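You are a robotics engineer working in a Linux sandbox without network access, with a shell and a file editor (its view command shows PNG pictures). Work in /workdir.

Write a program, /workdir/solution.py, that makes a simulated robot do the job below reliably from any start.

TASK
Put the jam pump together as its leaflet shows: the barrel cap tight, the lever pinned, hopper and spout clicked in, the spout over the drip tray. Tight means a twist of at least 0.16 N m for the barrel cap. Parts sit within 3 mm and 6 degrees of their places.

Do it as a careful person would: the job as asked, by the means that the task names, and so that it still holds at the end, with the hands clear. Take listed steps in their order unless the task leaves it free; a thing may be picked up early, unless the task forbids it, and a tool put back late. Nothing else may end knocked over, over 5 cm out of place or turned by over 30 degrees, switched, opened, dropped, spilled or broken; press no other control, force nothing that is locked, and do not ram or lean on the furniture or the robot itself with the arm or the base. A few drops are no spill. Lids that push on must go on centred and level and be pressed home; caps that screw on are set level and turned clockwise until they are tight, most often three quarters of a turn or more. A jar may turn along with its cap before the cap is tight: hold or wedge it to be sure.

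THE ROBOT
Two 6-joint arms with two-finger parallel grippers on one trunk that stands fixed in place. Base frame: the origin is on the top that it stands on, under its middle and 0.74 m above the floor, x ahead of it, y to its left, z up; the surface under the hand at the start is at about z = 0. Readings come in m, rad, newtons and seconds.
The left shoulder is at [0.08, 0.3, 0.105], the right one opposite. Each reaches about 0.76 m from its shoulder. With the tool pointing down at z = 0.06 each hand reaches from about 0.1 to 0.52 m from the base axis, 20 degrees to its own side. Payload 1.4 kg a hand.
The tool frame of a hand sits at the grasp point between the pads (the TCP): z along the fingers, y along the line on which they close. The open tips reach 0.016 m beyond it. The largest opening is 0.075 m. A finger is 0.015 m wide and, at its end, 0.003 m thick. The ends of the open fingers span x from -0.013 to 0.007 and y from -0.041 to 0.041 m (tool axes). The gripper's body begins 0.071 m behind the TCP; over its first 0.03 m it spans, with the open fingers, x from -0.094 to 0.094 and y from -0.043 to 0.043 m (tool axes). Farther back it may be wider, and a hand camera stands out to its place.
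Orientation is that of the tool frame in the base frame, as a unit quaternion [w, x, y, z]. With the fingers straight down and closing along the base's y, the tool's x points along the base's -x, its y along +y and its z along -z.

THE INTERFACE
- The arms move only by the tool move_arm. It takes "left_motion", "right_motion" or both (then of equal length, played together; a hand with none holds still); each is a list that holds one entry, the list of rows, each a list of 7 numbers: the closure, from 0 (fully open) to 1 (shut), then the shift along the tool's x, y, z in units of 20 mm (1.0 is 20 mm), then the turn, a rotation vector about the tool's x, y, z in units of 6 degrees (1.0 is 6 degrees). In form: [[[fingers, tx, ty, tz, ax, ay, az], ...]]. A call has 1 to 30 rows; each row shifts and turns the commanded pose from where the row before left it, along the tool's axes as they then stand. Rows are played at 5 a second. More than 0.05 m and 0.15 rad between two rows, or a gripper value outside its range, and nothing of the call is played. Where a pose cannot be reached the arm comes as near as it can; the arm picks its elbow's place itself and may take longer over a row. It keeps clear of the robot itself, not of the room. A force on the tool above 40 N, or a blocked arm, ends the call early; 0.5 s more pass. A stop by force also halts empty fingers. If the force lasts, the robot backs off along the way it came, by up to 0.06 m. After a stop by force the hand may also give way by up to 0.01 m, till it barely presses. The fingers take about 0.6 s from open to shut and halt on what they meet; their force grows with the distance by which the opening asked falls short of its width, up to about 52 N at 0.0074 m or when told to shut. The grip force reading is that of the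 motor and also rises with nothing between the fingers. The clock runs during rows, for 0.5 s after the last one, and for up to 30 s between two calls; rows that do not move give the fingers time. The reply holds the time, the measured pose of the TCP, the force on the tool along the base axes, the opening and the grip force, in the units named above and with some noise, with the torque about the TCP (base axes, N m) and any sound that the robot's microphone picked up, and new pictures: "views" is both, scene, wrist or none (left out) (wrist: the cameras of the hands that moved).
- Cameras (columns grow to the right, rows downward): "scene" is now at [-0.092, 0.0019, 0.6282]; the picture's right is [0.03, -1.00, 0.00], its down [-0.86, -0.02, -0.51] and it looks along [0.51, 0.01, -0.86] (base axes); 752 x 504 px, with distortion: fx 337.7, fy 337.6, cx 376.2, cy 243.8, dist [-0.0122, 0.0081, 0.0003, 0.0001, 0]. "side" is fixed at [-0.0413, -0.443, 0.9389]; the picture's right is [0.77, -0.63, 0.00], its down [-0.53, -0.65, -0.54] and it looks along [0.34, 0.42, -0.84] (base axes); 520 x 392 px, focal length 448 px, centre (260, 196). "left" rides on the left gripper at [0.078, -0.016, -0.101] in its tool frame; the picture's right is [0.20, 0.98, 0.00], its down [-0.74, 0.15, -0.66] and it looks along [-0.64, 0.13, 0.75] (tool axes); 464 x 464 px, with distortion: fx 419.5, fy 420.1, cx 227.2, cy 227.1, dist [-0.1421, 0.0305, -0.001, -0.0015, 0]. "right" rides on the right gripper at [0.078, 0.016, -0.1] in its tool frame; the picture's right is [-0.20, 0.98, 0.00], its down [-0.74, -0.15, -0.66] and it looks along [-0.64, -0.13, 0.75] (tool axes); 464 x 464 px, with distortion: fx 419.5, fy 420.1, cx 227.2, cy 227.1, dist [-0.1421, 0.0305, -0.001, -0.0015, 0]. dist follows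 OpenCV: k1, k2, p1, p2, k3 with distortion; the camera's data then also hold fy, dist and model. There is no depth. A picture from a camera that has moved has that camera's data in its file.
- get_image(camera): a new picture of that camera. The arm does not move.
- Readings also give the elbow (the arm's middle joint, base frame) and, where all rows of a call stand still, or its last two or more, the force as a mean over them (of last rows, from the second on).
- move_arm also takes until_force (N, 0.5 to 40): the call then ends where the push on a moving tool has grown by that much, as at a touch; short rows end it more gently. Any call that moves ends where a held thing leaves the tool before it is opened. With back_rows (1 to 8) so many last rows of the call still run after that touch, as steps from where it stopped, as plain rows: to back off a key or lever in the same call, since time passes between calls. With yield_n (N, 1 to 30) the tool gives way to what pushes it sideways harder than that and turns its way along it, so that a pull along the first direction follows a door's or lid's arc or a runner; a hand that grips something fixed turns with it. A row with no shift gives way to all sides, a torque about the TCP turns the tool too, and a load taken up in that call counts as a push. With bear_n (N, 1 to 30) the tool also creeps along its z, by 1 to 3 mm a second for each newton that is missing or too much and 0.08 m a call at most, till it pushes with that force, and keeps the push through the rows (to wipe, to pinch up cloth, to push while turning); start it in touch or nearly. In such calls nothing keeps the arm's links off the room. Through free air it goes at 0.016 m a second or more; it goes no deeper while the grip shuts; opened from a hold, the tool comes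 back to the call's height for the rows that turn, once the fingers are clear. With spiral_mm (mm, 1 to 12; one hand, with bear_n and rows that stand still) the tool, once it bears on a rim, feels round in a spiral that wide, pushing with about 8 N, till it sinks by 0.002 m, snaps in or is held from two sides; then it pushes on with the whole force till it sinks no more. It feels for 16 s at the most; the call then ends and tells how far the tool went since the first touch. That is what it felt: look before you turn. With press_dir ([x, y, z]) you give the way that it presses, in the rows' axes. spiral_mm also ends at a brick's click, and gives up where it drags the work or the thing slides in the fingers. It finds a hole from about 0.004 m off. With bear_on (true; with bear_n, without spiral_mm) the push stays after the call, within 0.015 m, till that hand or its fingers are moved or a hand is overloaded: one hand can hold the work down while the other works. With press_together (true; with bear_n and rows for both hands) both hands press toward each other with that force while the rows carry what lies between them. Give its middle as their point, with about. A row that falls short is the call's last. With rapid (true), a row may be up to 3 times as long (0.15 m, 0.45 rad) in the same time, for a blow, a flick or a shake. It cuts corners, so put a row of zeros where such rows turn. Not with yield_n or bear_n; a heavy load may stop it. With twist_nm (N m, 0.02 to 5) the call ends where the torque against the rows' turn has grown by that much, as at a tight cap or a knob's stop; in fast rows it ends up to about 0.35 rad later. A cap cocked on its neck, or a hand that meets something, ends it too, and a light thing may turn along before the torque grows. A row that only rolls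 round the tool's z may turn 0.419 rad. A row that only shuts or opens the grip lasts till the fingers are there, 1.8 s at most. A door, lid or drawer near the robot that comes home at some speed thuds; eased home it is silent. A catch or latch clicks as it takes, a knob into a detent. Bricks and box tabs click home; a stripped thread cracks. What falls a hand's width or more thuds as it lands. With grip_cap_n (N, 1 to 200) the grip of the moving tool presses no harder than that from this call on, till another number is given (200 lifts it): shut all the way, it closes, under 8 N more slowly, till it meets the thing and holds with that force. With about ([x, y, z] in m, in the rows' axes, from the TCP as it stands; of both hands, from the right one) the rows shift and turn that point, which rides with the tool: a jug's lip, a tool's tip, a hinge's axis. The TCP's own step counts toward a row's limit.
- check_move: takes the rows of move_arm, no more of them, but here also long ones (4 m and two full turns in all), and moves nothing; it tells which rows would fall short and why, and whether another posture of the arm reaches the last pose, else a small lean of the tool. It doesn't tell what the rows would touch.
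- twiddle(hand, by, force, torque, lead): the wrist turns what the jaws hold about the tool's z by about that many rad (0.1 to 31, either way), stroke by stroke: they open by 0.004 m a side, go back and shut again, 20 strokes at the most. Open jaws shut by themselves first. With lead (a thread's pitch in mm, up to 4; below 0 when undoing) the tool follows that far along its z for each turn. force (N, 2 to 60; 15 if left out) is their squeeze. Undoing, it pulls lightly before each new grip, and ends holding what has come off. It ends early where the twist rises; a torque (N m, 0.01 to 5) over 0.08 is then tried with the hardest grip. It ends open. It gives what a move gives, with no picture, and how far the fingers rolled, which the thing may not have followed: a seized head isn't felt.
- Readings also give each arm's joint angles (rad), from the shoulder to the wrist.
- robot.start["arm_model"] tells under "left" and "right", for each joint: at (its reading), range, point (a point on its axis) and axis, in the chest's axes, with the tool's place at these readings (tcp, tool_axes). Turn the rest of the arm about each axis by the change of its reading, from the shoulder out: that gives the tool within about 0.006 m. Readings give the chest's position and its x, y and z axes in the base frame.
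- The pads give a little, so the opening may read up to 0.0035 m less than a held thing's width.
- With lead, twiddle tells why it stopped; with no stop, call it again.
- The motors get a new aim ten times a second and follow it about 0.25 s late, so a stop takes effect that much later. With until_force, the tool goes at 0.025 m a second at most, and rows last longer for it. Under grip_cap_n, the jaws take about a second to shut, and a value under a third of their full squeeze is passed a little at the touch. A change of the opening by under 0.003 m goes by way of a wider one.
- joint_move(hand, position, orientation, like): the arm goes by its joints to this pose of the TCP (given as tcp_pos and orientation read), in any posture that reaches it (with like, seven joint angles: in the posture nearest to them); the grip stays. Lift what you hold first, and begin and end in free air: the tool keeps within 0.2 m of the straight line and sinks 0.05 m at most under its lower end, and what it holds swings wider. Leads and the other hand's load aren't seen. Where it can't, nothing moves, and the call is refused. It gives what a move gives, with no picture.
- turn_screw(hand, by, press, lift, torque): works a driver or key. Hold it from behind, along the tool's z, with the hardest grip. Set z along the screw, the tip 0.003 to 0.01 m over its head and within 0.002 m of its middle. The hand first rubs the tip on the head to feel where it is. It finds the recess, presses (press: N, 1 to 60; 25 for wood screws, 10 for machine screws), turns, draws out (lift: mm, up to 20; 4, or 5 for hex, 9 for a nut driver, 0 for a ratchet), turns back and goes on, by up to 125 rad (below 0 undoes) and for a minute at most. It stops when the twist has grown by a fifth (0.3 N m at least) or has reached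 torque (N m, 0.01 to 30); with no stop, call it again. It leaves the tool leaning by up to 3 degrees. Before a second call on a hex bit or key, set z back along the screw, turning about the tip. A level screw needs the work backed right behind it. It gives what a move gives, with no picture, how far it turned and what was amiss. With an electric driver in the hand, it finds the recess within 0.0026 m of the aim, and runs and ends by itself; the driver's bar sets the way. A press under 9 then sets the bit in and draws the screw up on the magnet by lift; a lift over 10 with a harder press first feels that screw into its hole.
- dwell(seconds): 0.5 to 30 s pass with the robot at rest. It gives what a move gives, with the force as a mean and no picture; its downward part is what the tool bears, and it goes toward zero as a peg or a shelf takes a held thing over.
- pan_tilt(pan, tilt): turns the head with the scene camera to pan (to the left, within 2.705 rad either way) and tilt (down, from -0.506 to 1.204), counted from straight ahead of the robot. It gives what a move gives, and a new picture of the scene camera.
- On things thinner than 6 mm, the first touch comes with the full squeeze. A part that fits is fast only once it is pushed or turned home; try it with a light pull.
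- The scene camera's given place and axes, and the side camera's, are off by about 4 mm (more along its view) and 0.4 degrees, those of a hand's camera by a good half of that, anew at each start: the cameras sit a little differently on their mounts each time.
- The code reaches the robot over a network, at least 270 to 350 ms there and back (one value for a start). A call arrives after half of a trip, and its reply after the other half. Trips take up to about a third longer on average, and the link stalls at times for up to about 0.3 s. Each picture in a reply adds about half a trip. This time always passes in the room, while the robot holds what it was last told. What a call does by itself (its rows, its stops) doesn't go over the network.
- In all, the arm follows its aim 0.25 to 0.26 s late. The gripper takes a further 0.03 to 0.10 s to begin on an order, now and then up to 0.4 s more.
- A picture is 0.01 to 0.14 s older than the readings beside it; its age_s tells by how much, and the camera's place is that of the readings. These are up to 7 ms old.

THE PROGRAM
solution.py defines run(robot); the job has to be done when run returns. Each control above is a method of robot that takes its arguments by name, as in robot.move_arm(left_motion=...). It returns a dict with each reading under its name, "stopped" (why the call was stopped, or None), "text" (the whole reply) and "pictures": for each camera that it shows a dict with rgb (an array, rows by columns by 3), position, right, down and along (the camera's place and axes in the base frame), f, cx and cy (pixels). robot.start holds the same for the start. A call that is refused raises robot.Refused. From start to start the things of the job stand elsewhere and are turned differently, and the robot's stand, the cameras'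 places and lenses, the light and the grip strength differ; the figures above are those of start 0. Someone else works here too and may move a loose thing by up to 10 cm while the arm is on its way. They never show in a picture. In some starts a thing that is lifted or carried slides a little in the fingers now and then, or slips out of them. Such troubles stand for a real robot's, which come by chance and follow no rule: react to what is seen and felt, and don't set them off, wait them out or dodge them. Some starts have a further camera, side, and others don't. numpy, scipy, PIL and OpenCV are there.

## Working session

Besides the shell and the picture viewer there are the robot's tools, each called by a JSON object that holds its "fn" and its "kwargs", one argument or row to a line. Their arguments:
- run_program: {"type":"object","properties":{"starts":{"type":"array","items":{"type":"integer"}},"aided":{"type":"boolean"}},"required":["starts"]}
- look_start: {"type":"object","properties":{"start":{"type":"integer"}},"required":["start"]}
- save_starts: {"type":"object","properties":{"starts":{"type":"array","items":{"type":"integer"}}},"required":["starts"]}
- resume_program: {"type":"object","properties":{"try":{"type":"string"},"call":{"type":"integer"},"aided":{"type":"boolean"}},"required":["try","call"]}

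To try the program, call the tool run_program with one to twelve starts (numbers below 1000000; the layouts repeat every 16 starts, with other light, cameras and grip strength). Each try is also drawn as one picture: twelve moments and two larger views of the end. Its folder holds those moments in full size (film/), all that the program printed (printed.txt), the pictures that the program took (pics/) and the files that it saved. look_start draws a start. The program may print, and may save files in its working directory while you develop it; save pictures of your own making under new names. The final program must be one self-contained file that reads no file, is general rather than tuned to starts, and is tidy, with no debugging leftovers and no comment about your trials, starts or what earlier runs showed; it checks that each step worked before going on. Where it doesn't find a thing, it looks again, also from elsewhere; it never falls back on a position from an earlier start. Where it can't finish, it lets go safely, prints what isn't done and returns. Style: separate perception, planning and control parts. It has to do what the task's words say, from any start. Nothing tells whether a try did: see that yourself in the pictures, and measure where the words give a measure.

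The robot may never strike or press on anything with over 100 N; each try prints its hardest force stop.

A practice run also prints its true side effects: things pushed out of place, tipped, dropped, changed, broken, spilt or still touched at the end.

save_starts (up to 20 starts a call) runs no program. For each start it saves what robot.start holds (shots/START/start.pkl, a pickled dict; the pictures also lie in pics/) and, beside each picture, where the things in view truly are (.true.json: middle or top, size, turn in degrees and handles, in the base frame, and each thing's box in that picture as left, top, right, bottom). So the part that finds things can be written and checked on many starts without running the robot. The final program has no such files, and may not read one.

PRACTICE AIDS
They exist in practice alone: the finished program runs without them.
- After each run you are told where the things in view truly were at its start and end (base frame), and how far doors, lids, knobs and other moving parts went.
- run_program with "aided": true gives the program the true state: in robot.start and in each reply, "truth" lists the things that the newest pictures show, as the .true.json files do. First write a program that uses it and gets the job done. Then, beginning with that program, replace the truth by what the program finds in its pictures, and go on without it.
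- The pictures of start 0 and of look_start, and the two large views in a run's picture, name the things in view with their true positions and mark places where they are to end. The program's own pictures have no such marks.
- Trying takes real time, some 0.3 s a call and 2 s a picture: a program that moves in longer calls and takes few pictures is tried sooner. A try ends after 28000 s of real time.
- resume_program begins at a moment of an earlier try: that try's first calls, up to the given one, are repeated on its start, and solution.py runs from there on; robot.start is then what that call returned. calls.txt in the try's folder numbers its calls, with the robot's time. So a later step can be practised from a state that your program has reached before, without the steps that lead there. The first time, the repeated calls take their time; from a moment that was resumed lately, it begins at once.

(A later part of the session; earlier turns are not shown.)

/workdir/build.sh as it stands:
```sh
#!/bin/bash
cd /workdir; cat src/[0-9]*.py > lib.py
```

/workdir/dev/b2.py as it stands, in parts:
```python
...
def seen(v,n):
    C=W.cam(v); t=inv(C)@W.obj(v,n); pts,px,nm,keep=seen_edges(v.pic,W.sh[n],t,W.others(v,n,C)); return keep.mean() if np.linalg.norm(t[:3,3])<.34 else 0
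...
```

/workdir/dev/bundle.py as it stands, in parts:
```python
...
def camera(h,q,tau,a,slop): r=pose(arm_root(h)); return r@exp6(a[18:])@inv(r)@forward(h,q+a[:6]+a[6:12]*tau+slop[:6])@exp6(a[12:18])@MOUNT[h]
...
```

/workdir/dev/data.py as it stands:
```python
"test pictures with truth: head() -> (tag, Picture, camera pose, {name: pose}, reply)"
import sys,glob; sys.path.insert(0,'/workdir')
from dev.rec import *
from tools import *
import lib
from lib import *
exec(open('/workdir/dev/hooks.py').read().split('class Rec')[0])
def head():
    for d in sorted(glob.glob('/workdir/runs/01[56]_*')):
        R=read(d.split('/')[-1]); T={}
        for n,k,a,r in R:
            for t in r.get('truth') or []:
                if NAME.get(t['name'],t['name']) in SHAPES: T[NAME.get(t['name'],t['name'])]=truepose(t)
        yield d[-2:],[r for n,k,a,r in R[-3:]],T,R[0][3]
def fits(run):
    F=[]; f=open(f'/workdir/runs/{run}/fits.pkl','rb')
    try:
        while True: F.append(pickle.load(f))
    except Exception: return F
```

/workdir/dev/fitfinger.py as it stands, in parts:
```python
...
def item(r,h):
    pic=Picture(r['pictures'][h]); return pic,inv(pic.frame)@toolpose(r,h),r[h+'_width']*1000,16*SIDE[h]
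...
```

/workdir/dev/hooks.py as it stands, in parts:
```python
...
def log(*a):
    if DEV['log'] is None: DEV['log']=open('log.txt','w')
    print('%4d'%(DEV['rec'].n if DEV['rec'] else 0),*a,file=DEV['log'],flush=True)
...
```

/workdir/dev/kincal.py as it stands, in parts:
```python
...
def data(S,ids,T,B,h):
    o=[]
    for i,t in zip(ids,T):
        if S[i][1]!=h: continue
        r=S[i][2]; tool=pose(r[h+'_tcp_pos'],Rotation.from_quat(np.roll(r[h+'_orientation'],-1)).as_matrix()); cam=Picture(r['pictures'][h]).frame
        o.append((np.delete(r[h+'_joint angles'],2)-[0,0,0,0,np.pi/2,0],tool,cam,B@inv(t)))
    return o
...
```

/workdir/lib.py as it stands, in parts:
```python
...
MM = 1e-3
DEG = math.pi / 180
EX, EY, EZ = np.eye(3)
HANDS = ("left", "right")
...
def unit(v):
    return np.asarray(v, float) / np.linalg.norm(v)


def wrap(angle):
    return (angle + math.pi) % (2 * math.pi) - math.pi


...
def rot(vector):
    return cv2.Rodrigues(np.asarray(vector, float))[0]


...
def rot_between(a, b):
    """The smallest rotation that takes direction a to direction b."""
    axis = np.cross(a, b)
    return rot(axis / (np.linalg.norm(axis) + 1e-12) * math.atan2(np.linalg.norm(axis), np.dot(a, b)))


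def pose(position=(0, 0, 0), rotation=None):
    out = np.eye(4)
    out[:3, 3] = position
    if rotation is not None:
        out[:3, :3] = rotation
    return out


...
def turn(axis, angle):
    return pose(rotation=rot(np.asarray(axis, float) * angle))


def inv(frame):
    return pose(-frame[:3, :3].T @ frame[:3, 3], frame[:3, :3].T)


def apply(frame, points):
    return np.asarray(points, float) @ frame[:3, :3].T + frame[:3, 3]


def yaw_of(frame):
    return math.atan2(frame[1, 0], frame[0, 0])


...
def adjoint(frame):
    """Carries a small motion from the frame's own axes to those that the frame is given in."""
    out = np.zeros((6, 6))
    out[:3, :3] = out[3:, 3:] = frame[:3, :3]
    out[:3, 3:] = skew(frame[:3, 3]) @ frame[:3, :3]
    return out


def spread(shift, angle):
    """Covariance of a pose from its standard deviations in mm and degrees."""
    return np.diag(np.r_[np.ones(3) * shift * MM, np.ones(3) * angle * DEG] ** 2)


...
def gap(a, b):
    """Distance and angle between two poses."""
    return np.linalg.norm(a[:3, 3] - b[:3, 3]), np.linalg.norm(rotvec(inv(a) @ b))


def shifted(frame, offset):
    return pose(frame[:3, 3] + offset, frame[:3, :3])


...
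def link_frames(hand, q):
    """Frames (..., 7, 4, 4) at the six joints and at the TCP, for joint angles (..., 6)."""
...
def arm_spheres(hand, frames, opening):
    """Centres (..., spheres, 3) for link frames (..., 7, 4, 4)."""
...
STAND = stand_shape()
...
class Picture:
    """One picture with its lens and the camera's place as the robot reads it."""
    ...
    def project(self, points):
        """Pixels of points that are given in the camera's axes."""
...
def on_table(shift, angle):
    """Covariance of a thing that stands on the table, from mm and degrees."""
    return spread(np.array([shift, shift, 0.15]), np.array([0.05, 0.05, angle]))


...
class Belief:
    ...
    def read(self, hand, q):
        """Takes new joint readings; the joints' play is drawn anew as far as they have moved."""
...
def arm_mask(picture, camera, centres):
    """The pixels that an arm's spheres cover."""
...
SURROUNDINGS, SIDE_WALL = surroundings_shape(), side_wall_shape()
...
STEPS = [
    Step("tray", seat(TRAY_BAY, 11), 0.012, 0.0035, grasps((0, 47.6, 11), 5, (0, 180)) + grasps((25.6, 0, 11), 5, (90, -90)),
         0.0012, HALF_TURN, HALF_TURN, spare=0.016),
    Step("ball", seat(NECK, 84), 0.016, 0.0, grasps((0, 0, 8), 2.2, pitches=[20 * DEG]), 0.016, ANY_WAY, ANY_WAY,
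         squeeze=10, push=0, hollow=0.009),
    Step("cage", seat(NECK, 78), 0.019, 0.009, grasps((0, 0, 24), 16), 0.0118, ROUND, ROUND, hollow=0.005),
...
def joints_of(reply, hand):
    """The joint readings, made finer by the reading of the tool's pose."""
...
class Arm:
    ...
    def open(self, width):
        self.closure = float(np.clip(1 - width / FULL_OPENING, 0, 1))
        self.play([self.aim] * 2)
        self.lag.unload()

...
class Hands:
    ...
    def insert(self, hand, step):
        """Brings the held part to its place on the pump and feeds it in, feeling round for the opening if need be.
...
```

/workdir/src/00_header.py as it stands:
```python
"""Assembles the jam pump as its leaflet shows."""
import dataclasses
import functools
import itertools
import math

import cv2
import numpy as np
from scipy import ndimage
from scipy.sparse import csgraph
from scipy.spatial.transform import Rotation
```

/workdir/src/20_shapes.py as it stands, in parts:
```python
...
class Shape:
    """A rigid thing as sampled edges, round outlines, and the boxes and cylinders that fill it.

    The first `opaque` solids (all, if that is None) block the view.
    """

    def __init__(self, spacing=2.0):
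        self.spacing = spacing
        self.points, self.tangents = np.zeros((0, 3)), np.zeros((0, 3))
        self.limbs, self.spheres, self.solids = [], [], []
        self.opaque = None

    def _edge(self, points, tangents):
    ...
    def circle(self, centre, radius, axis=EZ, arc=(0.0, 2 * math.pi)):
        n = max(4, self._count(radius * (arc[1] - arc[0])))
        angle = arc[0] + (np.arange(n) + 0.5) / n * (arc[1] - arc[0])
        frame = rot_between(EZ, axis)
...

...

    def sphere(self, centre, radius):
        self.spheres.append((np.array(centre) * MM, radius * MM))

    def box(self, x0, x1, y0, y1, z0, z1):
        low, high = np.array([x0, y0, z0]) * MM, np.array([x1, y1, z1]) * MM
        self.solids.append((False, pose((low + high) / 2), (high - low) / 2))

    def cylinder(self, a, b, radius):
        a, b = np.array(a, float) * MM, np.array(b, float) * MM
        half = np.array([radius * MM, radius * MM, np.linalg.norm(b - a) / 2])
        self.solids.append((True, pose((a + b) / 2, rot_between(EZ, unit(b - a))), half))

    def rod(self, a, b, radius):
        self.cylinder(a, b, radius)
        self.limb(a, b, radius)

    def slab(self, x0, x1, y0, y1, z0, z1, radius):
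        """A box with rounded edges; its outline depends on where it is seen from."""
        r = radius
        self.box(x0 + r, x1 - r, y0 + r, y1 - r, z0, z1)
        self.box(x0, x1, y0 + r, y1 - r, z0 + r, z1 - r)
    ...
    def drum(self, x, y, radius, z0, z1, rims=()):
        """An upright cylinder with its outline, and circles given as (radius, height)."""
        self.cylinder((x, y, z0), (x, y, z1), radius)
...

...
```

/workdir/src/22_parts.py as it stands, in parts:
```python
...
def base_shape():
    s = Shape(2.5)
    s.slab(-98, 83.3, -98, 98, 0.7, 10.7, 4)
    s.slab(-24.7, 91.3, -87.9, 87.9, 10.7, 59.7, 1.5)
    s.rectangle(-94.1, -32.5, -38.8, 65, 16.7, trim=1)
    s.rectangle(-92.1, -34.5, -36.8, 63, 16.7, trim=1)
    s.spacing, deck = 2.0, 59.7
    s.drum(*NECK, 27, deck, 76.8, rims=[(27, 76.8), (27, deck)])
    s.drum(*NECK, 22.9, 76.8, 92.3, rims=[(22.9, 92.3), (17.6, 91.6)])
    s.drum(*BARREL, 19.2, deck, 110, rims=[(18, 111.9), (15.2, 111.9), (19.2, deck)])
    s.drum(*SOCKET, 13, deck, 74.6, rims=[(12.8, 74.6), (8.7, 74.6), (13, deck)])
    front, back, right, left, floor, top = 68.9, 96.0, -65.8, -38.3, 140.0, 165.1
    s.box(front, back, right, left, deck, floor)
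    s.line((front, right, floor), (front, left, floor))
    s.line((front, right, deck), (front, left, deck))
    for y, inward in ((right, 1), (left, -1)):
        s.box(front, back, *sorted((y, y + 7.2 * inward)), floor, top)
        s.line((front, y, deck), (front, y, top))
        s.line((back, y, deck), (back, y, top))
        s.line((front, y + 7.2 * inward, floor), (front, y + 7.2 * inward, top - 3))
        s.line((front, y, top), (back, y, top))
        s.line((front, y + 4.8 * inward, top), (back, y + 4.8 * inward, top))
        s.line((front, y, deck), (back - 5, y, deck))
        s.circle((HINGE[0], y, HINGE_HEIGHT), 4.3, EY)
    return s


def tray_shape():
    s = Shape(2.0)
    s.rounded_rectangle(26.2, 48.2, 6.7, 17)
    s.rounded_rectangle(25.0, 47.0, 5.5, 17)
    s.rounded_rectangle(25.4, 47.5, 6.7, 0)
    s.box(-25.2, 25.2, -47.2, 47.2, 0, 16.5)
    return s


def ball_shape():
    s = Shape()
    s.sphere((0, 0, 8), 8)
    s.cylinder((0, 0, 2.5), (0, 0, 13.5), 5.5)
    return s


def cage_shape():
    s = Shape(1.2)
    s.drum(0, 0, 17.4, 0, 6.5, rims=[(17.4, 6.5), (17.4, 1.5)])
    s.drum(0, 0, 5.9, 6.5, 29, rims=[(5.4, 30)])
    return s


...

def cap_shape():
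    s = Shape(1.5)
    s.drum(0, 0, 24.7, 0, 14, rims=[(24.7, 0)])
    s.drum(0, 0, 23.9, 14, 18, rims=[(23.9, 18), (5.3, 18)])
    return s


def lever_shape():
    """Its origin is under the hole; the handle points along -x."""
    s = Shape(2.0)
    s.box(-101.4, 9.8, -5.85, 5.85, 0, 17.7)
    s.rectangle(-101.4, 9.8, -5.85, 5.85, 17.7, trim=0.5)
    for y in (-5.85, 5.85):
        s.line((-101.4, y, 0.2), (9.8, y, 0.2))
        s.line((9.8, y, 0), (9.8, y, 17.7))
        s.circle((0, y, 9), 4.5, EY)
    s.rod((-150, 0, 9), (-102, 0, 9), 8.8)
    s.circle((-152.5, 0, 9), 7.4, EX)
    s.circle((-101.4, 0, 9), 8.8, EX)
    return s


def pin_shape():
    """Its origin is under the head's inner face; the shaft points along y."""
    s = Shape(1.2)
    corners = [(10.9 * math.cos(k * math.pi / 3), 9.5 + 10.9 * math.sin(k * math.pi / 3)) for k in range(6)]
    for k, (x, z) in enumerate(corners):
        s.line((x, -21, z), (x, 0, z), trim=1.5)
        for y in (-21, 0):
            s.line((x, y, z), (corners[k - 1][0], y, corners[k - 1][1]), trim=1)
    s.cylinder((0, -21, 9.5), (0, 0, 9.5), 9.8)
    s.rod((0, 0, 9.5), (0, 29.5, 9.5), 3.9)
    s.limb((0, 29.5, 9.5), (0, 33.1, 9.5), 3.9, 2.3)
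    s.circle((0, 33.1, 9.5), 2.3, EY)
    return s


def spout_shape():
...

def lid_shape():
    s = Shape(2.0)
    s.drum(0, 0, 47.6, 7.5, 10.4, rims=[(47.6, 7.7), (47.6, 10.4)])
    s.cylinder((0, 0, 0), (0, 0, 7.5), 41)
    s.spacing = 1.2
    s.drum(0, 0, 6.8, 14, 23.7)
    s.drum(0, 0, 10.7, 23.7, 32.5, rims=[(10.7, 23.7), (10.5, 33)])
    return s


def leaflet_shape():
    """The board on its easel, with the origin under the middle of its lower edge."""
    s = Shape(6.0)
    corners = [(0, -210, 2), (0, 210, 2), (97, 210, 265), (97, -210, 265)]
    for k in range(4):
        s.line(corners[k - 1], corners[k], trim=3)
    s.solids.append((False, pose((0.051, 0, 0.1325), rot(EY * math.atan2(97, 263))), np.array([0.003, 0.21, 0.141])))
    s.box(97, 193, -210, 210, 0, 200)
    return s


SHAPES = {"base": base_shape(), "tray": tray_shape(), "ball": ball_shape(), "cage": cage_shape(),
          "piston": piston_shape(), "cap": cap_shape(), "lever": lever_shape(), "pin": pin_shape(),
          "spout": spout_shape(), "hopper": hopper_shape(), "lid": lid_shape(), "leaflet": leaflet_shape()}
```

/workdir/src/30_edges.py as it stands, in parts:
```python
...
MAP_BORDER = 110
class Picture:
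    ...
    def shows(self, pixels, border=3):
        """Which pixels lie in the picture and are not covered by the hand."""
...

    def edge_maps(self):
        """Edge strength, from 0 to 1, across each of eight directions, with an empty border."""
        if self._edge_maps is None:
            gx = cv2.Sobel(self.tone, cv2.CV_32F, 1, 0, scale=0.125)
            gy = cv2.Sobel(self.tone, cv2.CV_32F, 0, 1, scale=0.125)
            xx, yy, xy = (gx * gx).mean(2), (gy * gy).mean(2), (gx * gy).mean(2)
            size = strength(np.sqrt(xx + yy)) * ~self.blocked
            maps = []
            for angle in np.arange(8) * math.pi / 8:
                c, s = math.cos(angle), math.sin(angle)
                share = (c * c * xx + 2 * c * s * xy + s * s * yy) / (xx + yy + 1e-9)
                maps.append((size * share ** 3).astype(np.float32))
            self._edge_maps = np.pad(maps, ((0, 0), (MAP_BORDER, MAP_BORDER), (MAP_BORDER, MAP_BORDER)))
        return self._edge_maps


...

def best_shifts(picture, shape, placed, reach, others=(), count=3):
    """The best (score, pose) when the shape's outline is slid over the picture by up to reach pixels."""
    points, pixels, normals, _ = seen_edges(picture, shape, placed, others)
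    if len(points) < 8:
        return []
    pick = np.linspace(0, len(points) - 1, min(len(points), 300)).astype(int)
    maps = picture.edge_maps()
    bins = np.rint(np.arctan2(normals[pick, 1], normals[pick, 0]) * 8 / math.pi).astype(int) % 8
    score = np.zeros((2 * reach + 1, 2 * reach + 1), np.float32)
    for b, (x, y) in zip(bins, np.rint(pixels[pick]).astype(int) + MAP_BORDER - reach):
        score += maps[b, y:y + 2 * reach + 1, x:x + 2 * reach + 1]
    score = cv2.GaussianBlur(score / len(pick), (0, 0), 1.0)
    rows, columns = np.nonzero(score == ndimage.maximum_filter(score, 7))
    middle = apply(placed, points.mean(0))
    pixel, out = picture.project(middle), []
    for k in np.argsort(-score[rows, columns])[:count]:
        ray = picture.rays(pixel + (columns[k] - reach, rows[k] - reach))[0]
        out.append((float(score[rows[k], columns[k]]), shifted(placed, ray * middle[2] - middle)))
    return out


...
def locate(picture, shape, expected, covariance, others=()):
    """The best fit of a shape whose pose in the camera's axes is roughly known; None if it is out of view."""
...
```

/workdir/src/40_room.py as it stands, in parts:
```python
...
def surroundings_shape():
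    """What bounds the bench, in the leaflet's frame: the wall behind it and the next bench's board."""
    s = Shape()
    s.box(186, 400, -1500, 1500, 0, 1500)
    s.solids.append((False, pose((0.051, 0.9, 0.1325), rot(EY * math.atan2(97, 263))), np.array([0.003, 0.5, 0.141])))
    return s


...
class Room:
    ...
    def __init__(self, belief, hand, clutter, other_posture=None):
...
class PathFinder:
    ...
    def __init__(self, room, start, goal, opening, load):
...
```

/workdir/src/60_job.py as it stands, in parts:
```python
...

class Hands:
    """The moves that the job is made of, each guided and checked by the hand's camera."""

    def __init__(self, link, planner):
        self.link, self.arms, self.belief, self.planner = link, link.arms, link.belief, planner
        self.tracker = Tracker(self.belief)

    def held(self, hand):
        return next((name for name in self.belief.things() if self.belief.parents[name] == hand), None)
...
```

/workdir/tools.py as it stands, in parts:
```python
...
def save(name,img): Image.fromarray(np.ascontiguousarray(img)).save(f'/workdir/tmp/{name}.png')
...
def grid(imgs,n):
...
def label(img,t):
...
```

```bash
cd /workdir; cp -r src src_014; python - <<'E'
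import re
def sub(f,a,b,n=1):
    s=open(f).read(); assert a in s,(f,a); open(f,'w').write(s.replace(a,b,n))
f='src/20_shapes.py'
sub(f,'''    The first `opaque` solids (all, if that is None) block the view.
''','''    The first `opaque` solids (all, if that is None) block the view. Each solid is also kept as a convex patch with
    the colour that is set when it is added; later patches cover earlier ones.
''')
sub(f,'''        self.limbs, self.spheres, self.solids = [], [], []
        self.opaque = None
''','''        self.limbs, self.spheres, self.solids, self.patches = [], [], [], []
        self.opaque, self.colour = None, None
''')
sub(f,'''    def sphere(self, centre, radius):
        self.spheres.append((np.array(centre) * MM, radius * MM))

    def box(self, x0, x1, y0, y1, z0, z1):
        low, high = np.array([x0, y0, z0]) * MM, np.array([x1, y1, z1]) * MM
        self.solids.append((False, pose((low + high) / 2), (high - low) / 2))

    def cylinder(self, a, b, radius):
        a, b = np.array(a, float) * MM, np.array(b, float) * MM
        half = np.array([radius * MM, radius * MM, np.linalg.norm(b - a) / 2])
        self.solids.append((True, pose((a + b) / 2, rot_between(EZ, unit(b - a))), half))
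''','''    def sphere(self, centre, radius):
        centre = np.array(centre, float)
        self.spheres.append((centre * MM, radius * MM))
        self.cylinder(centre - 0.7 * radius * EZ, centre + 0.7 * radius * EZ, 0.7 * radius)

    def solid(self, is_round, frame, half):
        angle = np.arange(16) * math.pi / 8
        rim = np.c_[np.cos(angle), np.sin(angle)] if is_round else [(1, 1), (1, -1), (-1, 1), (-1, -1)]
        self.solids.append((is_round, frame, half))
        self.patches.append((self.colour, apply(frame, np.array([(*xy, z) for xy in rim for z in (-1, 1)]) * half)))

    def box(self, x0, x1, y0, y1, z0, z1):
        low, high = np.array([x0, y0, z0]) * MM, np.array([x1, y1, z1]) * MM
        self.solid(False, pose((low + high) / 2), (high - low) / 2)

    def cylinder(self, a, b, radius):
        a, b = np.array(a, float) * MM, np.array(b, float) * MM
        half = np.array([radius * MM, radius * MM, np.linalg.norm(b - a) / 2])
        self.solid(True, pose((a + b) / 2, rot_between(EZ, unit(b - a))), half)
''')
sub(f,'''    def __init__(self, spacing=2.0):''','''    def __init__(self, spacing=2.0, colour=None):''')
sub(f,'''self.opaque, self.colour = None, None''','''self.opaque, self.colour = None, colour''')
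f='src/22_parts.py'
sub(f,'''    s = Shape(2.5)
    s.slab(-98, 83.3, -98, 98, 0.7, 10.7, 4)
''','''    s = Shape(2.5, "red")
    s.slab(-98, 83.3, -98, 98, 0.7, 10.7, 4)
    s.colour = None
''')
sub(f,'''def tray_shape():
    s = Shape(2.0)''','''def tray_shape():
    s = Shape(2.0, "grey")''')
sub(f,'''    s = Shape()
    s.sphere((0, 0, 8), 8)
    s.cylinder((0, 0, 2.5), (0, 0, 13.5), 5.5)
''','''    s = Shape(colour="red")
    s.sphere((0, 0, 8), 8)
''')
sub(f,'''def cage_shape():
    s = Shape(1.2)''','''def cage_shape():
    s = Shape(1.2, "blue")''')
sub(f,'''    s = Shape(1.2)
    s.drum(0, 0, 12.9, 1, 14.7, rims=[(12.9, 14.7), (12.8, 1.1), (13, 6.1), (13, 8.4)])
''','''    s = Shape(1.2, "grey")
    s.drum(0, 0, 12.9, 1, 14.7, rims=[(12.9, 14.7), (12.8, 1.1), (13, 6.1), (13, 8.4)])
    s.colour = None
''')
sub(f,'''def cap_shape():
    s = Shape(1.5)''','''def cap_shape():
    s = Shape(1.5, "gold")''')
sub(f,'''along -x."""
    s = Shape(2.0)
    s.box(-101.4''','''along -x."""
    s = Shape(2.0, "grey")
    s.box(-101.4''')
sub(f,'''    s.rod((-150, 0, 9)''','''    s.colour = "black"
    s.rod((-150, 0, 9)''')
sub(f,'''along y."""
    s = Shape(1.2)''','''along y."""
    s = Shape(1.2, "grey")''')
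sub(f,'''    s.cylinder((0, -21, 9.5), (0, 0, 9.5), 9.8)
    s.rod((0, 0, 9.5), (0, 29.5, 9.5), 3.9)
''','''    s.rod((0, 0, 9.5), (0, 29.5, 9.5), 3.9)
''')
sub(f,'''    s.circle((0, 33.1, 9.5), 2.3, EY)
''','''    s.circle((0, 33.1, 9.5), 2.3, EY)
    s.colour = "red"
    s.cylinder((0, -21, 9.5), (0, 0, 9.5), 9.8)
''')
sub(f,'''along -x."""
    s = Shape(1.5)''','''along -x."""
    s = Shape(1.5, "grey")''')
sub(f,'''    s = Shape(2.0)
    s.drum(0, 0, 26.8, 0, 19.5, rims=[(26.8, 0), (26.8, 19.5), (23.1, 19.5)])
    s.opaque = 1
''','''    s = Shape(2.0, "blue")
    s.drum(0, 0, 26.8, 0, 19.5, rims=[(26.8, 0), (26.8, 19.5), (23.1, 19.5)])
    s.opaque, s.colour = 1, None
''')
sub(f,'''def lid_shape():
    s = Shape(2.0)''','''def lid_shape():
    s = Shape(2.0, "blue")''')
sub(f,'''s.solids.append((False, pose((0.051, 0, 0.1325), rot(EY * math.atan2(97, 263))), np.array([0.003, 0.21, 0.141])))''','''s.solid(False, pose((0.051, 0, 0.1325), rot(EY * math.atan2(97, 263))), np.array([0.003, 0.21, 0.141]))''')
sub('src/40_room.py','''s.solids.append((False, pose((0.051, 0.9, 0.1325), rot(EY * math.atan2(97, 263))), np.array([0.003, 0.5, 0.141])))''','''s.solid(False, pose((0.051, 0.9, 0.1325), rot(EY * math.atan2(97, 263))), np.array([0.003, 0.5, 0.141]))''')
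E
./build.sh; python - <<'E'
import sys; sys.path.insert(0,'/workdir')
from dev.data import *
ims=[]
for tag,rs,T,st in head():
    if tag in ('16','18','20','23','29','31'):
        p=Picture(rs[0]['pictures']['scene'])
        for n in ('hopper','piston','spout','lever','tray','pin','cage'):
            lo,hi=SHAPES[n].bounds; x=p.project(apply(inv(p.frame)@T[n],(lo+hi)/2))
            ims.append(up(cv2.getRectSubPix(np.ascontiguousarray(p.rgb),(72,56),tuple(x)),2.5))
save('a',grid(ims,7))
E
```

```text
(no output)
```

View /workdir/tmp/a.png

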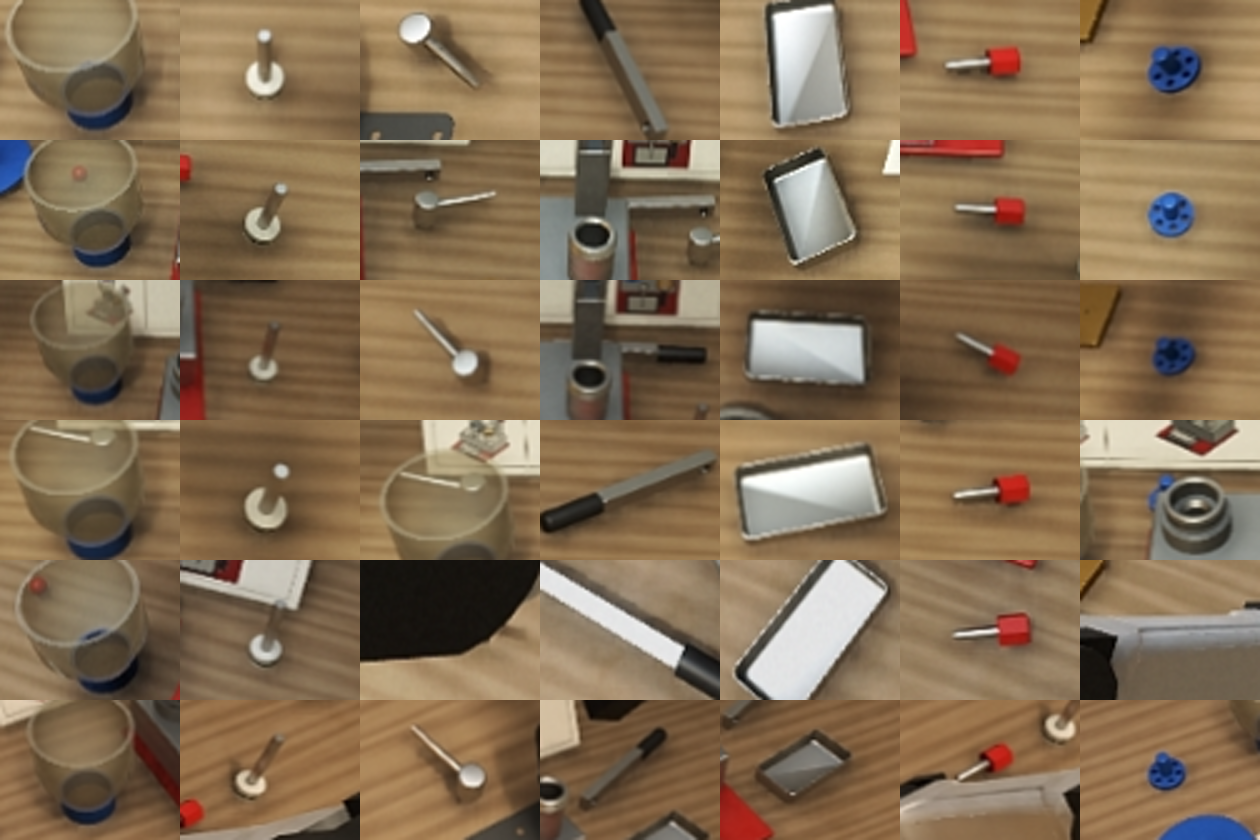

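```bash
cd /workdir; python - <<'E'
def sub(f,a,b,n=1):
    s=open(f).read(); assert a in s,(f,a); open(f,'w').write(s.replace(a,b,n))
f='src/30_edges.py'
sub(f,'''def best_shifts(picture, shape, placed, reach, others=(), count=3):
    """The best (score, pose) when the shape's outline is slid over the picture by up to reach pixels."""
''','''def slide_over(plane, pixels, reach, most=300):
    """The mean of a bordered map under the pixels, for each shift of them by up to reach."""
    total = np.zeros((2 * reach + 1, 2 * reach + 1), np.float32)
    pick = np.linspace(0, len(pixels) - 1, min(len(pixels), most)).astype(int)
    for k, (x, y) in zip(pick, np.rint(pixels[pick]).astype(int) + MAP_BORDER - reach):
        total += plane(k)[y:y + 2 * reach + 1, x:x + 2 * reach + 1]
    return total / max(len(pick), 1)


def best_shifts(picture, shape, placed, reach, others=(), count=3, bonus=0.0):
    """The best (score, pose) when the shape's outline is slid over the picture by up to reach pixels."""
''')
sub(f,'''    pick = np.linspace(0, len(points) - 1, min(len(points), 300)).astype(int)
    maps = picture.edge_maps()
    bins = np.rint(np.arctan2(normals[pick, 1], normals[pick, 0]) * 8 / math.pi).astype(int) % 8
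    score = np.zeros((2 * reach + 1, 2 * reach + 1), np.float32)
    for b, (x, y) in zip(bins, np.rint(pixels[pick]).astype(int) + MAP_BORDER - reach):
        score += maps[b, y:y + 2 * reach + 1, x:x + 2 * reach + 1]
    score = cv2.GaussianBlur(score / len(pick), (0, 0), 1.0)
''','''    maps = picture.edge_maps()
    bins = np.rint(np.arctan2(normals[:, 1], normals[:, 0]) * 8 / math.pi).astype(int) % 8
    score = cv2.GaussianBlur(slide_over(lambda k: maps[bins[k]], pixels, reach) + bonus, (0, 0), 1.0)
''')
f='src/22_parts.py'
s=open(f).read().rstrip('\n')
s+='''


def lying(name, about_x=0.0, about_y=0.0):
    """The pose of a part that has been tipped by such angles, in degrees, and lies on the table round the origin."""
    frame = turn(EY, about_y * DEG) @ turn(EX, about_x * DEG)
    points = apply(frame, np.concatenate([corners for _, corners in SHAPES[name].patches]))
    return shifted(frame, -np.r_[(points.min(0) + points.max(0))[:2] / 2, points[:, 2].min()])


TOPPLED = {"tray": [(180, 0)], "cage": [(0, 116)], "piston": [(0, 97)], "cap": [(0, 180), (0, 90)], "lever": [(90, 0)],
           "pin": [(90, 0)], "spout": [(90, -7.7), (-90, -7.7)], "hopper": [(0, 71), (0, 180)], "lid": [(0, 180), (0, 149)]}
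TOPPLED = {name: [lying(name, *angles) for angles in TOPPLED.get(name, ())] for name in SHAPES}
ROUND_AXIS = {"ball": EZ, "cage": EZ, "piston": EZ, "cap": EZ, "hopper": EZ, "lid": EZ}
'''
open(f,'w').write(s)
E
cat > src/36_finding.py <<'E'


# ======================================================================================
# Perception, part 4: finding things anywhere on the table by their colours and outlines
# ======================================================================================

TINTS = {"red": (1.1, 0.1), "blue": (-0.8, 0.9), "gold": (0.16, -0.85), "grey": (-0.19, 0.25)}  # log R/G, B/G less wood's
SURE, LIKELY = 1.3, 0.95


def lying_spread(name, frame, shift, angle):
    """Covariance, in its own axes, of a thing that may have moved on the table by so many mm and degrees."""
    upright = name in ROUND_AXIS and abs(frame[2, 2]) > 0.99
    level = adjoint(pose(rotation=frame[:3, :3].T))
    wobble = spread(0.01, 0.001) if frame[2, 2] > 0.99 else spread(0.7, np.array([2.0, 2.0, 0.01 if name in ROUND_AXIS else 2]))
    return level @ on_table(shift, 0.01 if upright else angle) @ level.T + wobble


def paint(picture, shape, placed, margin=0):
    """A canvas round the shape, with the number of the patch at each pixel counted from 1, and the canvas's corner."""
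    hulls = [picture.project(apply(placed, corners)) for _, corners in shape.patches]
    pixels = np.concatenate(hulls)
    corner = np.floor(pixels.min(0)).astype(int) - margin
    canvas = np.zeros((np.ceil(pixels.max(0)).astype(int) + margin + 1 - corner)[::-1], np.uint8)
    for number, hull in enumerate(hulls, 1):
        cv2.fillConvexPoly(canvas, cv2.convexHull(np.rint(8 * (hull - corner)).astype(np.int32)), number, shift=3)
    return canvas, corner


def pixels_of(canvas, corner):
    return np.argwhere(canvas)[:, ::-1] + corner


def grown(mask, size):
    return cv2.dilate(mask.astype(np.uint8), cv2.getStructuringElement(cv2.MORPH_ELLIPSE, (2 * size + 1,) * 2)) > 0


@dataclasses.dataclass
class Sighting:
    name: str
    frame: np.ndarray
    score: float


class Search:
    """One picture made ready for finding things: what is known is masked, the rest is sorted by colour."""

    def __init__(self, picture, camera, area, known, masked):
        self.picture, self.camera, self.back = copy.copy(picture), camera, inv(camera)
        self.picture.blocked = picture.blocked | masked
        grid = np.moveaxis(np.mgrid[:picture.height, :picture.width][::-1], 0, -1)
        self.ground = self.at_height(grid.reshape(-1, 2), 0.0).reshape(*grid.shape[:2], 3)
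        self.on_table = ((self.ground[..., :2] > area[0]) & (self.ground[..., :2] < area[1])).all(-1)
        for shape, frame in known:
            self.cover(shape, frame)
        self.maps = self._colour_maps()

    def at_height(self, pixels, height):
        rays = self.picture.rays(pixels) @ self.camera[:3, :3].T
        return self.camera[:3, 3] + rays * (self.camera[2, 3] - height) / np.maximum(-rays[:, 2:], 1e-3)

    def cover(self, shape, frame):
        """Masks a thing whose place is known."""
        canvas = np.zeros(self.picture.blocked.shape, np.uint8)
        for _, corners in shape.patches:
            local = apply(self.back @ frame, corners)
            ends = np.concatenate([local + share * (local[:, None] - local) for share in np.linspace(0, 0.5, 6)])
            ends = ends.reshape(-1, 3)[ends.reshape(-1, 3)[:, 2] > 0.02]
            if len(ends):
                cv2.fillConvexPoly(canvas, cv2.convexHull(np.rint(self.picture.project(ends)).astype(np.int32)), 1)
        self.picture.blocked = self.picture.blocked | grown(canvas, 2)
        self.picture.forget_edges()

    @property
    def open_table(self):
        return self.on_table & ~self.picture.blocked

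    def _colour_maps(self):
        """For each colour, how much each pixel has of it, judged against the wood near by."""
        red, green, blue = np.moveaxis(cv2.GaussianBlur(np.log(self.picture.rgb + np.float32(8)), (0, 0), 0.6), -1, 0)
        tint = np.dstack([red - green, blue - green, green])
        usual = self.open_table & (np.abs(tint[..., :2] - (0.21, -0.34)) < 0.2).all(-1)
        tint -= np.median(tint[usual], 0) if usual.sum() > 500 else (0.21, -0.34, 4.8)
        wood = (usual & (np.linalg.norm(tint[..., :2], axis=-1) < 0.13)).astype(np.float32)[..., None]
        tint -= cv2.GaussianBlur(tint * wood, (0, 0), 15) / (cv2.GaussianBlur(wood, (0, 0), 15)[..., None] + 0.05)
        maps = {}
        for colour, usual in TINTS.items():
            share = tint[..., :2] @ usual / np.dot(usual, usual)
            aside = np.linalg.norm(tint[..., :2] - share[..., None] * usual, axis=-1)
            maps[colour] = np.clip((share - 0.22) / 0.33, 0, 1) * np.clip(2 - aside / (0.04 + 0.25 * np.abs(share) * np.hypot(*usual)), 0, 1)
        maps["grey"] *= 1 - maps["blue"]
        maps["black"] = np.clip((-tint[..., 2] - 0.6) / 0.5, 0, 1) * (1 - maps["blue"]) * (1 - maps["red"])
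        return {colour: np.pad(plane.astype(np.float32), MAP_BORDER) for colour, plane in maps.items()}

    def blobs(self, colours):
        """The pixels of each patch of these colours on the open table."""
        inner = (slice(MAP_BORDER, -MAP_BORDER),) * 2
        mask = (np.max([self.maps[colour][inner] for colour in colours], 0) > 0.6) & self.open_table
        labels, _ = ndimage.label(grown(mask, 2))
        return [pixels_of((labels[box] == k) & mask[box], (box[1].start, box[0].start))
                for k, box in enumerate(ndimage.find_objects(labels), 1)]

    def _colours(self, shape, placed, reach=0):
        """How well the colours agree, for each shift by up to reach pixels, and the share of the shape in view."""
        margin = max(3, int(0.005 * self.picture.focal[0] / placed[2, 3]))
        canvas, corner = paint(self.picture, shape, placed, margin)
        outside, scores, weights = ~grown(canvas, 1), [], []
        for colour in {colour for colour, _ in shape.patches} - {None}:
            mask = np.isin(canvas, [k for k, (own, _) in enumerate(shape.patches, 1) if own == colour])
            inside, round_it = (pixels_of(part, corner) for part in (mask, grown(mask, margin) & outside))
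            inside, round_it = (part[self.picture.shows(part, 0)] for part in (inside, round_it))
            scores.append(slide_over(lambda _: self.maps[colour], inside, reach, 60)
                          - 1.5 * slide_over(lambda _: self.maps[colour], round_it, reach, 60))
            weights.append(math.sqrt(len(inside)) + 0.1)
        return np.average(scores, 0, weights), self.picture.shows(pixels_of(canvas, corner), 0).mean()

    def judge(self, name, frame, shift=3.0, angle=6.0):
        """Fits a thing near a pose on the table, and scores its edges and colours; None if too little of it shows."""
        placed, covariance = self.back @ frame, lying_spread(name, frame, shift, angle)
        if placed[2, 3] < 0.03 or self._colours(SHAPES[name], placed)[1] < 0.3:
            return None
        fit = locate(self.picture, SHAPES[name], placed, covariance)
        if fit is None:
            return None
        colours, shown = self._colours(SHAPES[name], fit.placed)
        return Sighting(name, self.camera @ fit.placed, fit.support + colours.item() - 0.5 * max(0.0, 0.9 - shown))

    def _guesses(self, name, rests):
        """Scores and poses from sliding the thing, in each of its turns, over each blob of its colour and size."""
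        shape, found = SHAPES[name], []
        colour = max((colour for colour, _ in shape.patches if colour), key=lambda c: c != "grey" and c != "black")
        corners = np.concatenate([corners for own, corners in shape.patches if own == colour])
        size = np.linalg.norm(np.ptp(corners, axis=0))
        for blob in self.blobs({colour, "black"} if name == "lever" else {colour}):
            centre, extent = (blob.min(0) + blob.max(0)) / 2, np.ptp(blob, axis=0).max() + 1
            scale = self.picture.focal[0] / apply(self.back, self.at_height(centre, 0.0))[0, 2]
            if not 0.12 * size < extent / scale < 2 * size + 0.1 or len(blob) < 0.004 * (size * scale) ** 2 + 3:
                continue
            reach = min(MAP_BORDER, int(max(extent / 2, 0.55 * size * scale - extent / 2)) + 3)
            for rest in rests:
                count = 1 if name in ROUND_AXIS and abs(rest[2, 2]) > 0.99 else 36 if size > 0.1 else 24
                for yaw in np.arange(count // 2 if name == "tray" else count) * 2 * math.pi / count:
                    frame = turn(EZ, yaw) @ rest
                    middle = apply(frame, corners.mean(0))
                    frame = shifted(frame, self.at_height(centre, middle[2])[0] - middle)
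                    bonus, _ = self._colours(shape, self.back @ frame, reach)
                    for score, placed in best_shifts(self.picture, shape, self.back @ frame, reach, count=1, bonus=bonus):
                        moved = apply(self.camera @ placed, corners.mean(0))
                        pixel = self.picture.project(apply(self.back, moved))
                        found.append((score, shifted(frame, self.at_height(pixel, middle[2])[0] - apply(frame, corners.mean(0)))))
        return sorted(found, key=lambda guess: -guess[0])

    def sightings(self, name, toppled=False):
        """The likeliest poses of a thing in this picture, best first."""
        tried = []
        for _, frame in self._guesses(name, [pose()] + (TOPPLED[name] if toppled else [])):
            if len(tried) < 6 and all(gap(frame, other)[0] > 0.015 or gap(frame, other)[1] > 0.4 for other in tried):
                tried.append(frame)
        return sorted(filter(None, (self.judge(name, frame) for frame in tried)), key=lambda seen: -seen.score)
E
python - <<'E'
def sub(f,a,b,n=1):
    s=open(f).read(); assert a in s,(f,a); open(f,'w').write(s.replace(a,b,n))
sub('/workdir/src/00_header.py','import dataclasses','import copy\nimport dataclasses')
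sub('/workdir/src/30_edges.py','''    def edge_maps(self):''','''    def forget_edges(self):
        self._edge_maps = None

    def edge_maps(self):''')
E
cat > dev/t_find.py <<'E'
import sys,time; sys.path.insert(0,'/workdir')
from dev.data import *
def arms(p,cam,r):
    return sum(arm_mask(p,cam,arm_spheres(h,link_frames(h,joints_of(r,h)),r[h+'_width'])) for h in HANDS)>0
def err(n,F,T):
    lo,hi=SHAPES[n].bounds; d=np.linalg.norm(apply(F,(lo+hi)/2)-apply(T,(lo+hi)/2))*1000
    a=0 if n in ROUND_AXIS else abs(wrap((yaw_of(F)-yaw_of(T))*(2 if n=='tray' else 1)))/DEG/(2 if n=='tray' else 1)
    return d,a
if __name__=='__main__':
  for tag,rs,T,st in head():
    if len(sys.argv)>1 and tag not in sys.argv[1:]: continue
    r=rs[0]; p=Picture(r['pictures']['scene']); t=time.time()
    S=Search(p,p.frame,((-.2,-.8),(.75,.8)),[(STAND,pose())],arms(p,p.frame,r))
    c=S.sightings('base'); out='%s base %.2f %.0f/%.0f (%.1fs)|'%(tag,c[0].score,*err('base',c[0].frame,T['base']),time.time()-t)
    B=c[0].frame[:2,3]
    S=Search(p,p.frame,(B-(.42,.55),B+(.33,.75)),[(STAND,pose()),(SHAPES['base'],c[0].frame),(SHAPES['leaflet'],T['leaflet']),(SURROUNDINGS,T['leaflet'])],arms(p,p.frame,r))
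    for st in STEPS:
        n=st.name; c=S.sightings(n); e=[err(n,x.frame,T[n]) for x in c]
        good=[x.score for x,d in zip(c,e) if d[0]<20 and d[1]<20]; bad=[x.score for x,d in zip(c,e) if not(d[0]<20 and d[1]<20)]
        out+=' %s %s/%s'%(n[:3],'%3d'%(good[0]*100) if good else '  -','%3d'%(bad[0]*100) if bad else '  -')
    print(out,'%.1fs'%(time.time()-t),flush=True)
E
./build.sh; python dev/t_find.py
```

```text
Traceback (most recent call last):
  File "/workdir/dev/t_find.py", line 14, in <module>
    c=S.sightings('base'); out='%s base %.2f %.0f/%.0f (%.1fs)|'%(tag,c[0].score,*err('base',c[0].frame,T['base']),time.time()-t)
                                                                      ~^^^
IndexError: list index out of range
```

```bash
cd /workdir; sed -i 's/ends.reshape(-1, 3)\[:, 2\] > 0.02\]/ends.reshape(-1, 3)[:, 2] > 0.12]/' src/36_finding.py; ./build.sh; python dev/t_find.py
```

```text
Traceback (most recent call last):
  File "/workdir/dev/t_find.py", line 14, in <module>
    c=S.sightings('base'); out='%s base %.2f %.0f/%.0f (%.1fs)|'%(tag,c[0].score,*err('base',c[0].frame,T['base']),time.time()-t)
  File "/workdir/lib.py", line 1246, in sightings
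    return sorted(filter(None, (self.judge(name, frame) for frame in tried)), key=lambda seen: -seen.score)
  File "/workdir/lib.py", line 1246, in <genexpr>
    return sorted(filter(None, (self.judge(name, frame) for frame in tried)), key=lambda seen: -seen.score)
                                ~~~~~~~~~~^^^^^^^^^^^^^
  File "/workdir/lib.py", line 1206, in judge
    placed, covariance = self.back @ frame, lying_spread(name, frame, shift, angle)
                                            ~~~~~~~~~~~~^^^^^^^^^^^^^^^^^^^^^^^^^^^
TypeError: lying_spread() takes 3 positional arguments but 4 were given
```

```bash
cd /workdir; python - <<'E'
s=open('src/60_job.py').read()
a=s.index('def lying_spread'); b=s.index('class Hands')
open('src/60_job.py','w').write(s[:a]+s[b:])
E
./build.sh; python dev/t_find.py
```

```text
16 base 1.73 7/0 (1.8s)| tra 154/102 bal 177/ 81 cag 171/ 50 pis 149/ 78 cap 172/ 68 lev 140/111 pin 166/118 spo 115/104 hop 117/107 lid 184/ 60 7.4s
17 base 1.67 8/1 (1.9s)| tra 150/107 bal 193/ 99 cag 174/ 70 pis 147/ 95 cap 178/ 67 lev 158/110 pin 164/127 spo 110/111 hop 117/ 82 lid 181/ 66 8.1s
18 base 1.69 1/0 (2.1s)| tra 155/109 bal   -/ 91 cag 178/ 67 pis 152/108 cap 181/ 69 lev   -/ 89 pin 163/129 spo 123/105 hop 128/ 82 lid 186/ 51 8.6s
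19 base 1.73 6/1 (2.5s)| tra 150/113 bal 188/ 82 cag 170/ 66 pis 147/ 89 cap 179/ 67 lev 149/116 pin 163/127 spo 118/105 hop 118/117 lid 183/ 49 9.9s
20 base 1.65 3/0 (2.1s)| tra 131/108 bal 187/ 89 cag 166/ 81 pis 152/105 cap 167/ 66 lev   -/116 pin 169/112 spo 119/107 hop  91/ 85 lid 180/ 59 7.6s
21 base 1.63 9/0 (1.8s)| tra 136/105 bal 190/ 85 cag 169/ 20 pis 159/ 88 cap 177/ 63 lev 132/105 pin 161/118 spo   -/ 98 hop 133/ 85 lid 183/ 52 7.7s
22 base 1.63 6/0 (1.8s)| tra 138/113 bal 183/106 cag 169/ 75 pis 154/ 85 cap 173/ 71 lev 135/103 pin 165/122 spo 128/111 hop  96/ 33 lid 180/ 46 7.0s
23 base 1.66 3/0 (1.8s)| tra 152/100 bal 179/ 79 cag   -/ 73 pis 152/ 69 cap 182/ 62 lev 143/109 pin 163/119 spo   -/102 hop 131/ 29 lid 180/ 46 8.0s
24 base 1.58 4/1 (1.8s)| tra 143/112 bal 183/156 cag 174/ 68 pis 150/ 81 cap 175/ 67 lev   -/ 76 pin 161/116 spo 131/ 99 hop  89/ 32 lid 179/ 45 7.1s
27 base 1.60 5/0 (2.5s)| tra   -/117 bal   -/112 cag 171/ 82 pis 152/ 91 cap 165/ 68 lev 131/103 pin 163/110 spo 130/101 hop  89/ 57 lid 179/ 50 9.3s
29 base 1.67 2/1 (2.5s)| tra 165/108 bal   -/ 78 cag   -/ 60 pis 144/ 82 cap 183/ 65 lev 165/148 pin 158/124 spo   -/ 94 hop  92/ 79 lid 179/ 54 8.5s
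30 base 1.65 7/0 (2.1s)| tra 132/ 93 bal 180/110 cag 145/ 65 pis 153/ 93 cap 178/ 70 lev   -/ 74 pin 168/119 spo 128/101 hop 123/ 94 lid 184/ 50 8.6sTraceback (most recent call last):
  File "/workdir/dev/t_find.py", line 16, in <module>
    S=Search(p,p.frame,(B-(.42,.55),B+(.33,.75)),[(STAND,pose()),(SHAPES['base'],c[0].frame),(SHAPES['leaflet'],T['leaflet']),(SURROUNDINGS,T['leaflet'])],arms(p,p.frame,r))
                                                                                                                ~^^^^^^^^^^^
KeyError: 'leaflet'
```

```bash
cd /workdir
for s in 0 1 10 12; do grep -B1 "   now " runs/014_start$s/log.txt | grep -v "^--" | cut -c1-105 | sed 's/{.name.*//; s/vs truth.*//' | paste - - | sed 's/  */ /g'; done
```

```text
 68 fit r tray OK sup 0.83 n 285 sur 0.7 d [0.1 0.9 0.4] [ 0.1 -0.6 0.1] 	 68 now [0.7 0.7 0. ] [ 1. 0.2 179.9] 
 91 fit l ball BAD sup 0.32 n 10 sur 0.7 d [-0.5 -0.5 -0.9] [ 0.1 -0.1 0. ] 	 91 now [-0.4 -0.3 -3.4] [ 0.2 0.4 -29.7] 
 132 fit l cage OK sup 0.81 n 56 sur 1.6 d [-1.4 -0.5 1.4] [ 0.5 -1.8 0. ] 	 132 now [-0.9 0.4 0.7] [ 0.2 -2.4 -30.1] 
 175 fit r piston OK sup 0.89 n 28 sur 0.3 d [ 0.3 -0.1 0.1] [0.2 0.4 0. ] 	 175 now [-0.2 0.9 -0.1] [ 0.3 -0.3 29.9] 
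 391 fit r pin OK sup 0.80 n 109 sur 1.2 d [ 0.2 -1.2 -0.2] [ 1.6 -0.8 0.5] 	 391 now [ 3. -0.5 0. ] [ 1.4 -19.8 -0.2] 
 495 fit l lid OK sup 0.83 n 232 sur 0.4 d [-0.2 0.5 -0.3] [0.1 0.3 0. ] 	 495 now [0. 0.1 1.4] [ -0.1 -0. -29.9] 
 64 fit r tray OK sup 0.85 n 295 sur 1.3 d [-0.5 1.9 0.3] [ 0.4 -0.4 -0.1] 	 64 now [ 1.1 0.4 -0.3] [ 0.3 0.2 179.8] 
 89 fit l ball BAD sup 0.54 n 12 sur 3.6 d [-1.1 -5.1 -1.8] [ 1.2 -0.3 -0. ] 	 89 now [-1.3 0.9 -1. ] [ 4.1 9.6 -45.1] 
 125 fit l cage OK sup 0.86 n 56 sur 1.7 d [-1.6 -1. 1.7] [ 0.2 -1.6 0. ] 	 125 now [-0.6 0.7 0.3] [ -0.6 -2. -44.8] 
 168 fit l piston OK sup 0.80 n 37 sur 0.7 d [-0.4 -0.5 -0.5] [ 0.5 0.7 -0. ] 	 168 now [0.2 0.8 0.2] [ 0.4 0.4 -60.1] 
 374 fit r pin OK sup 0.84 n 107 sur 1.7 d [ 0.8 -2.2 -0. ] [ 2. -0.4 -0.5] 	 374 now [ 1.3 -2.2 -0.2] [ 1.6 -9.6 -0.6] 
 500 fit l lid OK sup 0.84 n 232 sur 0.3 d [ 0.3 -0.1 0.2] [ 0. -0.2 -0. ] 	 500 now [-0.4 0.6 1.7] [ -0.2 -0.1 -44.8] 
 60 fit l tray OK sup 0.88 n 283 sur 0.6 d [-0.6 -0.5 -0.1] [-0. -0.8 -0.2] 	 60 now [ 0.7 0.8 -0.1] [ 1.1 0. 180. ] 
 88 fit l ball OK sup 0.62 n 12 sur 3.5 d [-2.7 -3.1 -3.4] [ 0.7 -0.7 0. ] 	 88 now [-3.8 0.1 -3. ] [ 2.5 3.8 -45. ] 
 169 fit r piston OK sup 0.75 n 43 sur 0.3 d [ 0. -0.5 -0.1] [0.1 0.2 0. ] 	 169 now [-0.5 0.4 0.5] [ 0.1 -0.1 30.1] 
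 325 fit r cap OK sup 0.74 n 171 sur 1.3 d [ 0.8 -0.3 1.7] [-0.1 0.4 -0. ] 	 325 now [ 0.1 0. -6.3] [ -0.3 0.5 105.6] 
 408 fit r lever OK sup 0.82 n 151 sur 0.9 d [-0.3 0.9 -0.9] [ 0.6 0.4 -0. ] 	 408 now [-0.1 0.2 0.7] [0.7 0.6 0.4] 
 448 fit r pin OK sup 0.78 n 74 sur 2.5 d [-0.3 2.1 -2.9] [-0.1 1.5 2. ] 	 448 now [ 0.2 2.3 -2.1] [-0.6 -7.5 1.1] 
 564 fit l lid BAD sup 0.45 n 226 sur 3.0 d [-0. 0.2 1.4] [ 5.4 2. -0. ] 	 564 now [ -0.2 -0.9 -12.3] [ -0. 0.2 -45.1] 
 69 fit r tray OK sup 0.83 n 296 sur 2.1 d [-0.3 2.7 -1.7] [ 0.7 -0.1 -0.5] 	 69 now [-0.5 -0.1 -0.1] [ 0.5 0.4 179.8] 
 98 fit l ball OK sup 0.84 n 26 sur 2.7 d [-1. -1.3 -3.9] [ 0.4 -0.3 -0. ] 	 98 now [ 1.9 -8.3 2.1] [-31. 31.2 85.9] 
 132 fit l cage OK sup 0.84 n 56 sur 1.7 d [-1.5 -0.7 1.5] [ 0.4 -2.1 0. ] 	 132 now [-1. 0.5 0.5] [ -0.1 -2.6 -30.1] 
 177 fit r piston OK sup 0.86 n 35 sur 0.5 d [ 0.2 0.4 -0.4] [-0.6 0.4 -0. ] 	 177 now [ 0.5 -0.3 -0.5] [-0.5 -0.2 29.8] 
 317 fit r cap OK sup 0.75 n 166 sur 2.2 d [2. 0.1 2.6] [-0.5 0.1 -0. ] 	 317 now [ 0. 0. -6.6] [ -0.4 0.3 102.8] 
 361 fit l lever OK sup 0.90 n 152 sur 2.3 d [-0.7 0.6 -3.6] [-0.4 -0.3 0.2] 	 361 now [-2. 0.3 1.6] [-0.4 -0.6 -0.5] 
 404 fit r pin OK sup 0.79 n 93 sur 1.9 d [ 1. -2.3 0.3] [ 2.1 -1.1 -0.6] 	 404 now [ 2.1 -1.2 -0. ] [ 2.1 -10.5 -0.6] 
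 496 fit l lid OK sup 0.82 n 230 sur 0.5 d [0.5 0.5 0.2] [ 0. -0.2 -0. ] 	 496 now [0.3 0.1 1.4] [ -0.1 -0.2 -29.9] 
```

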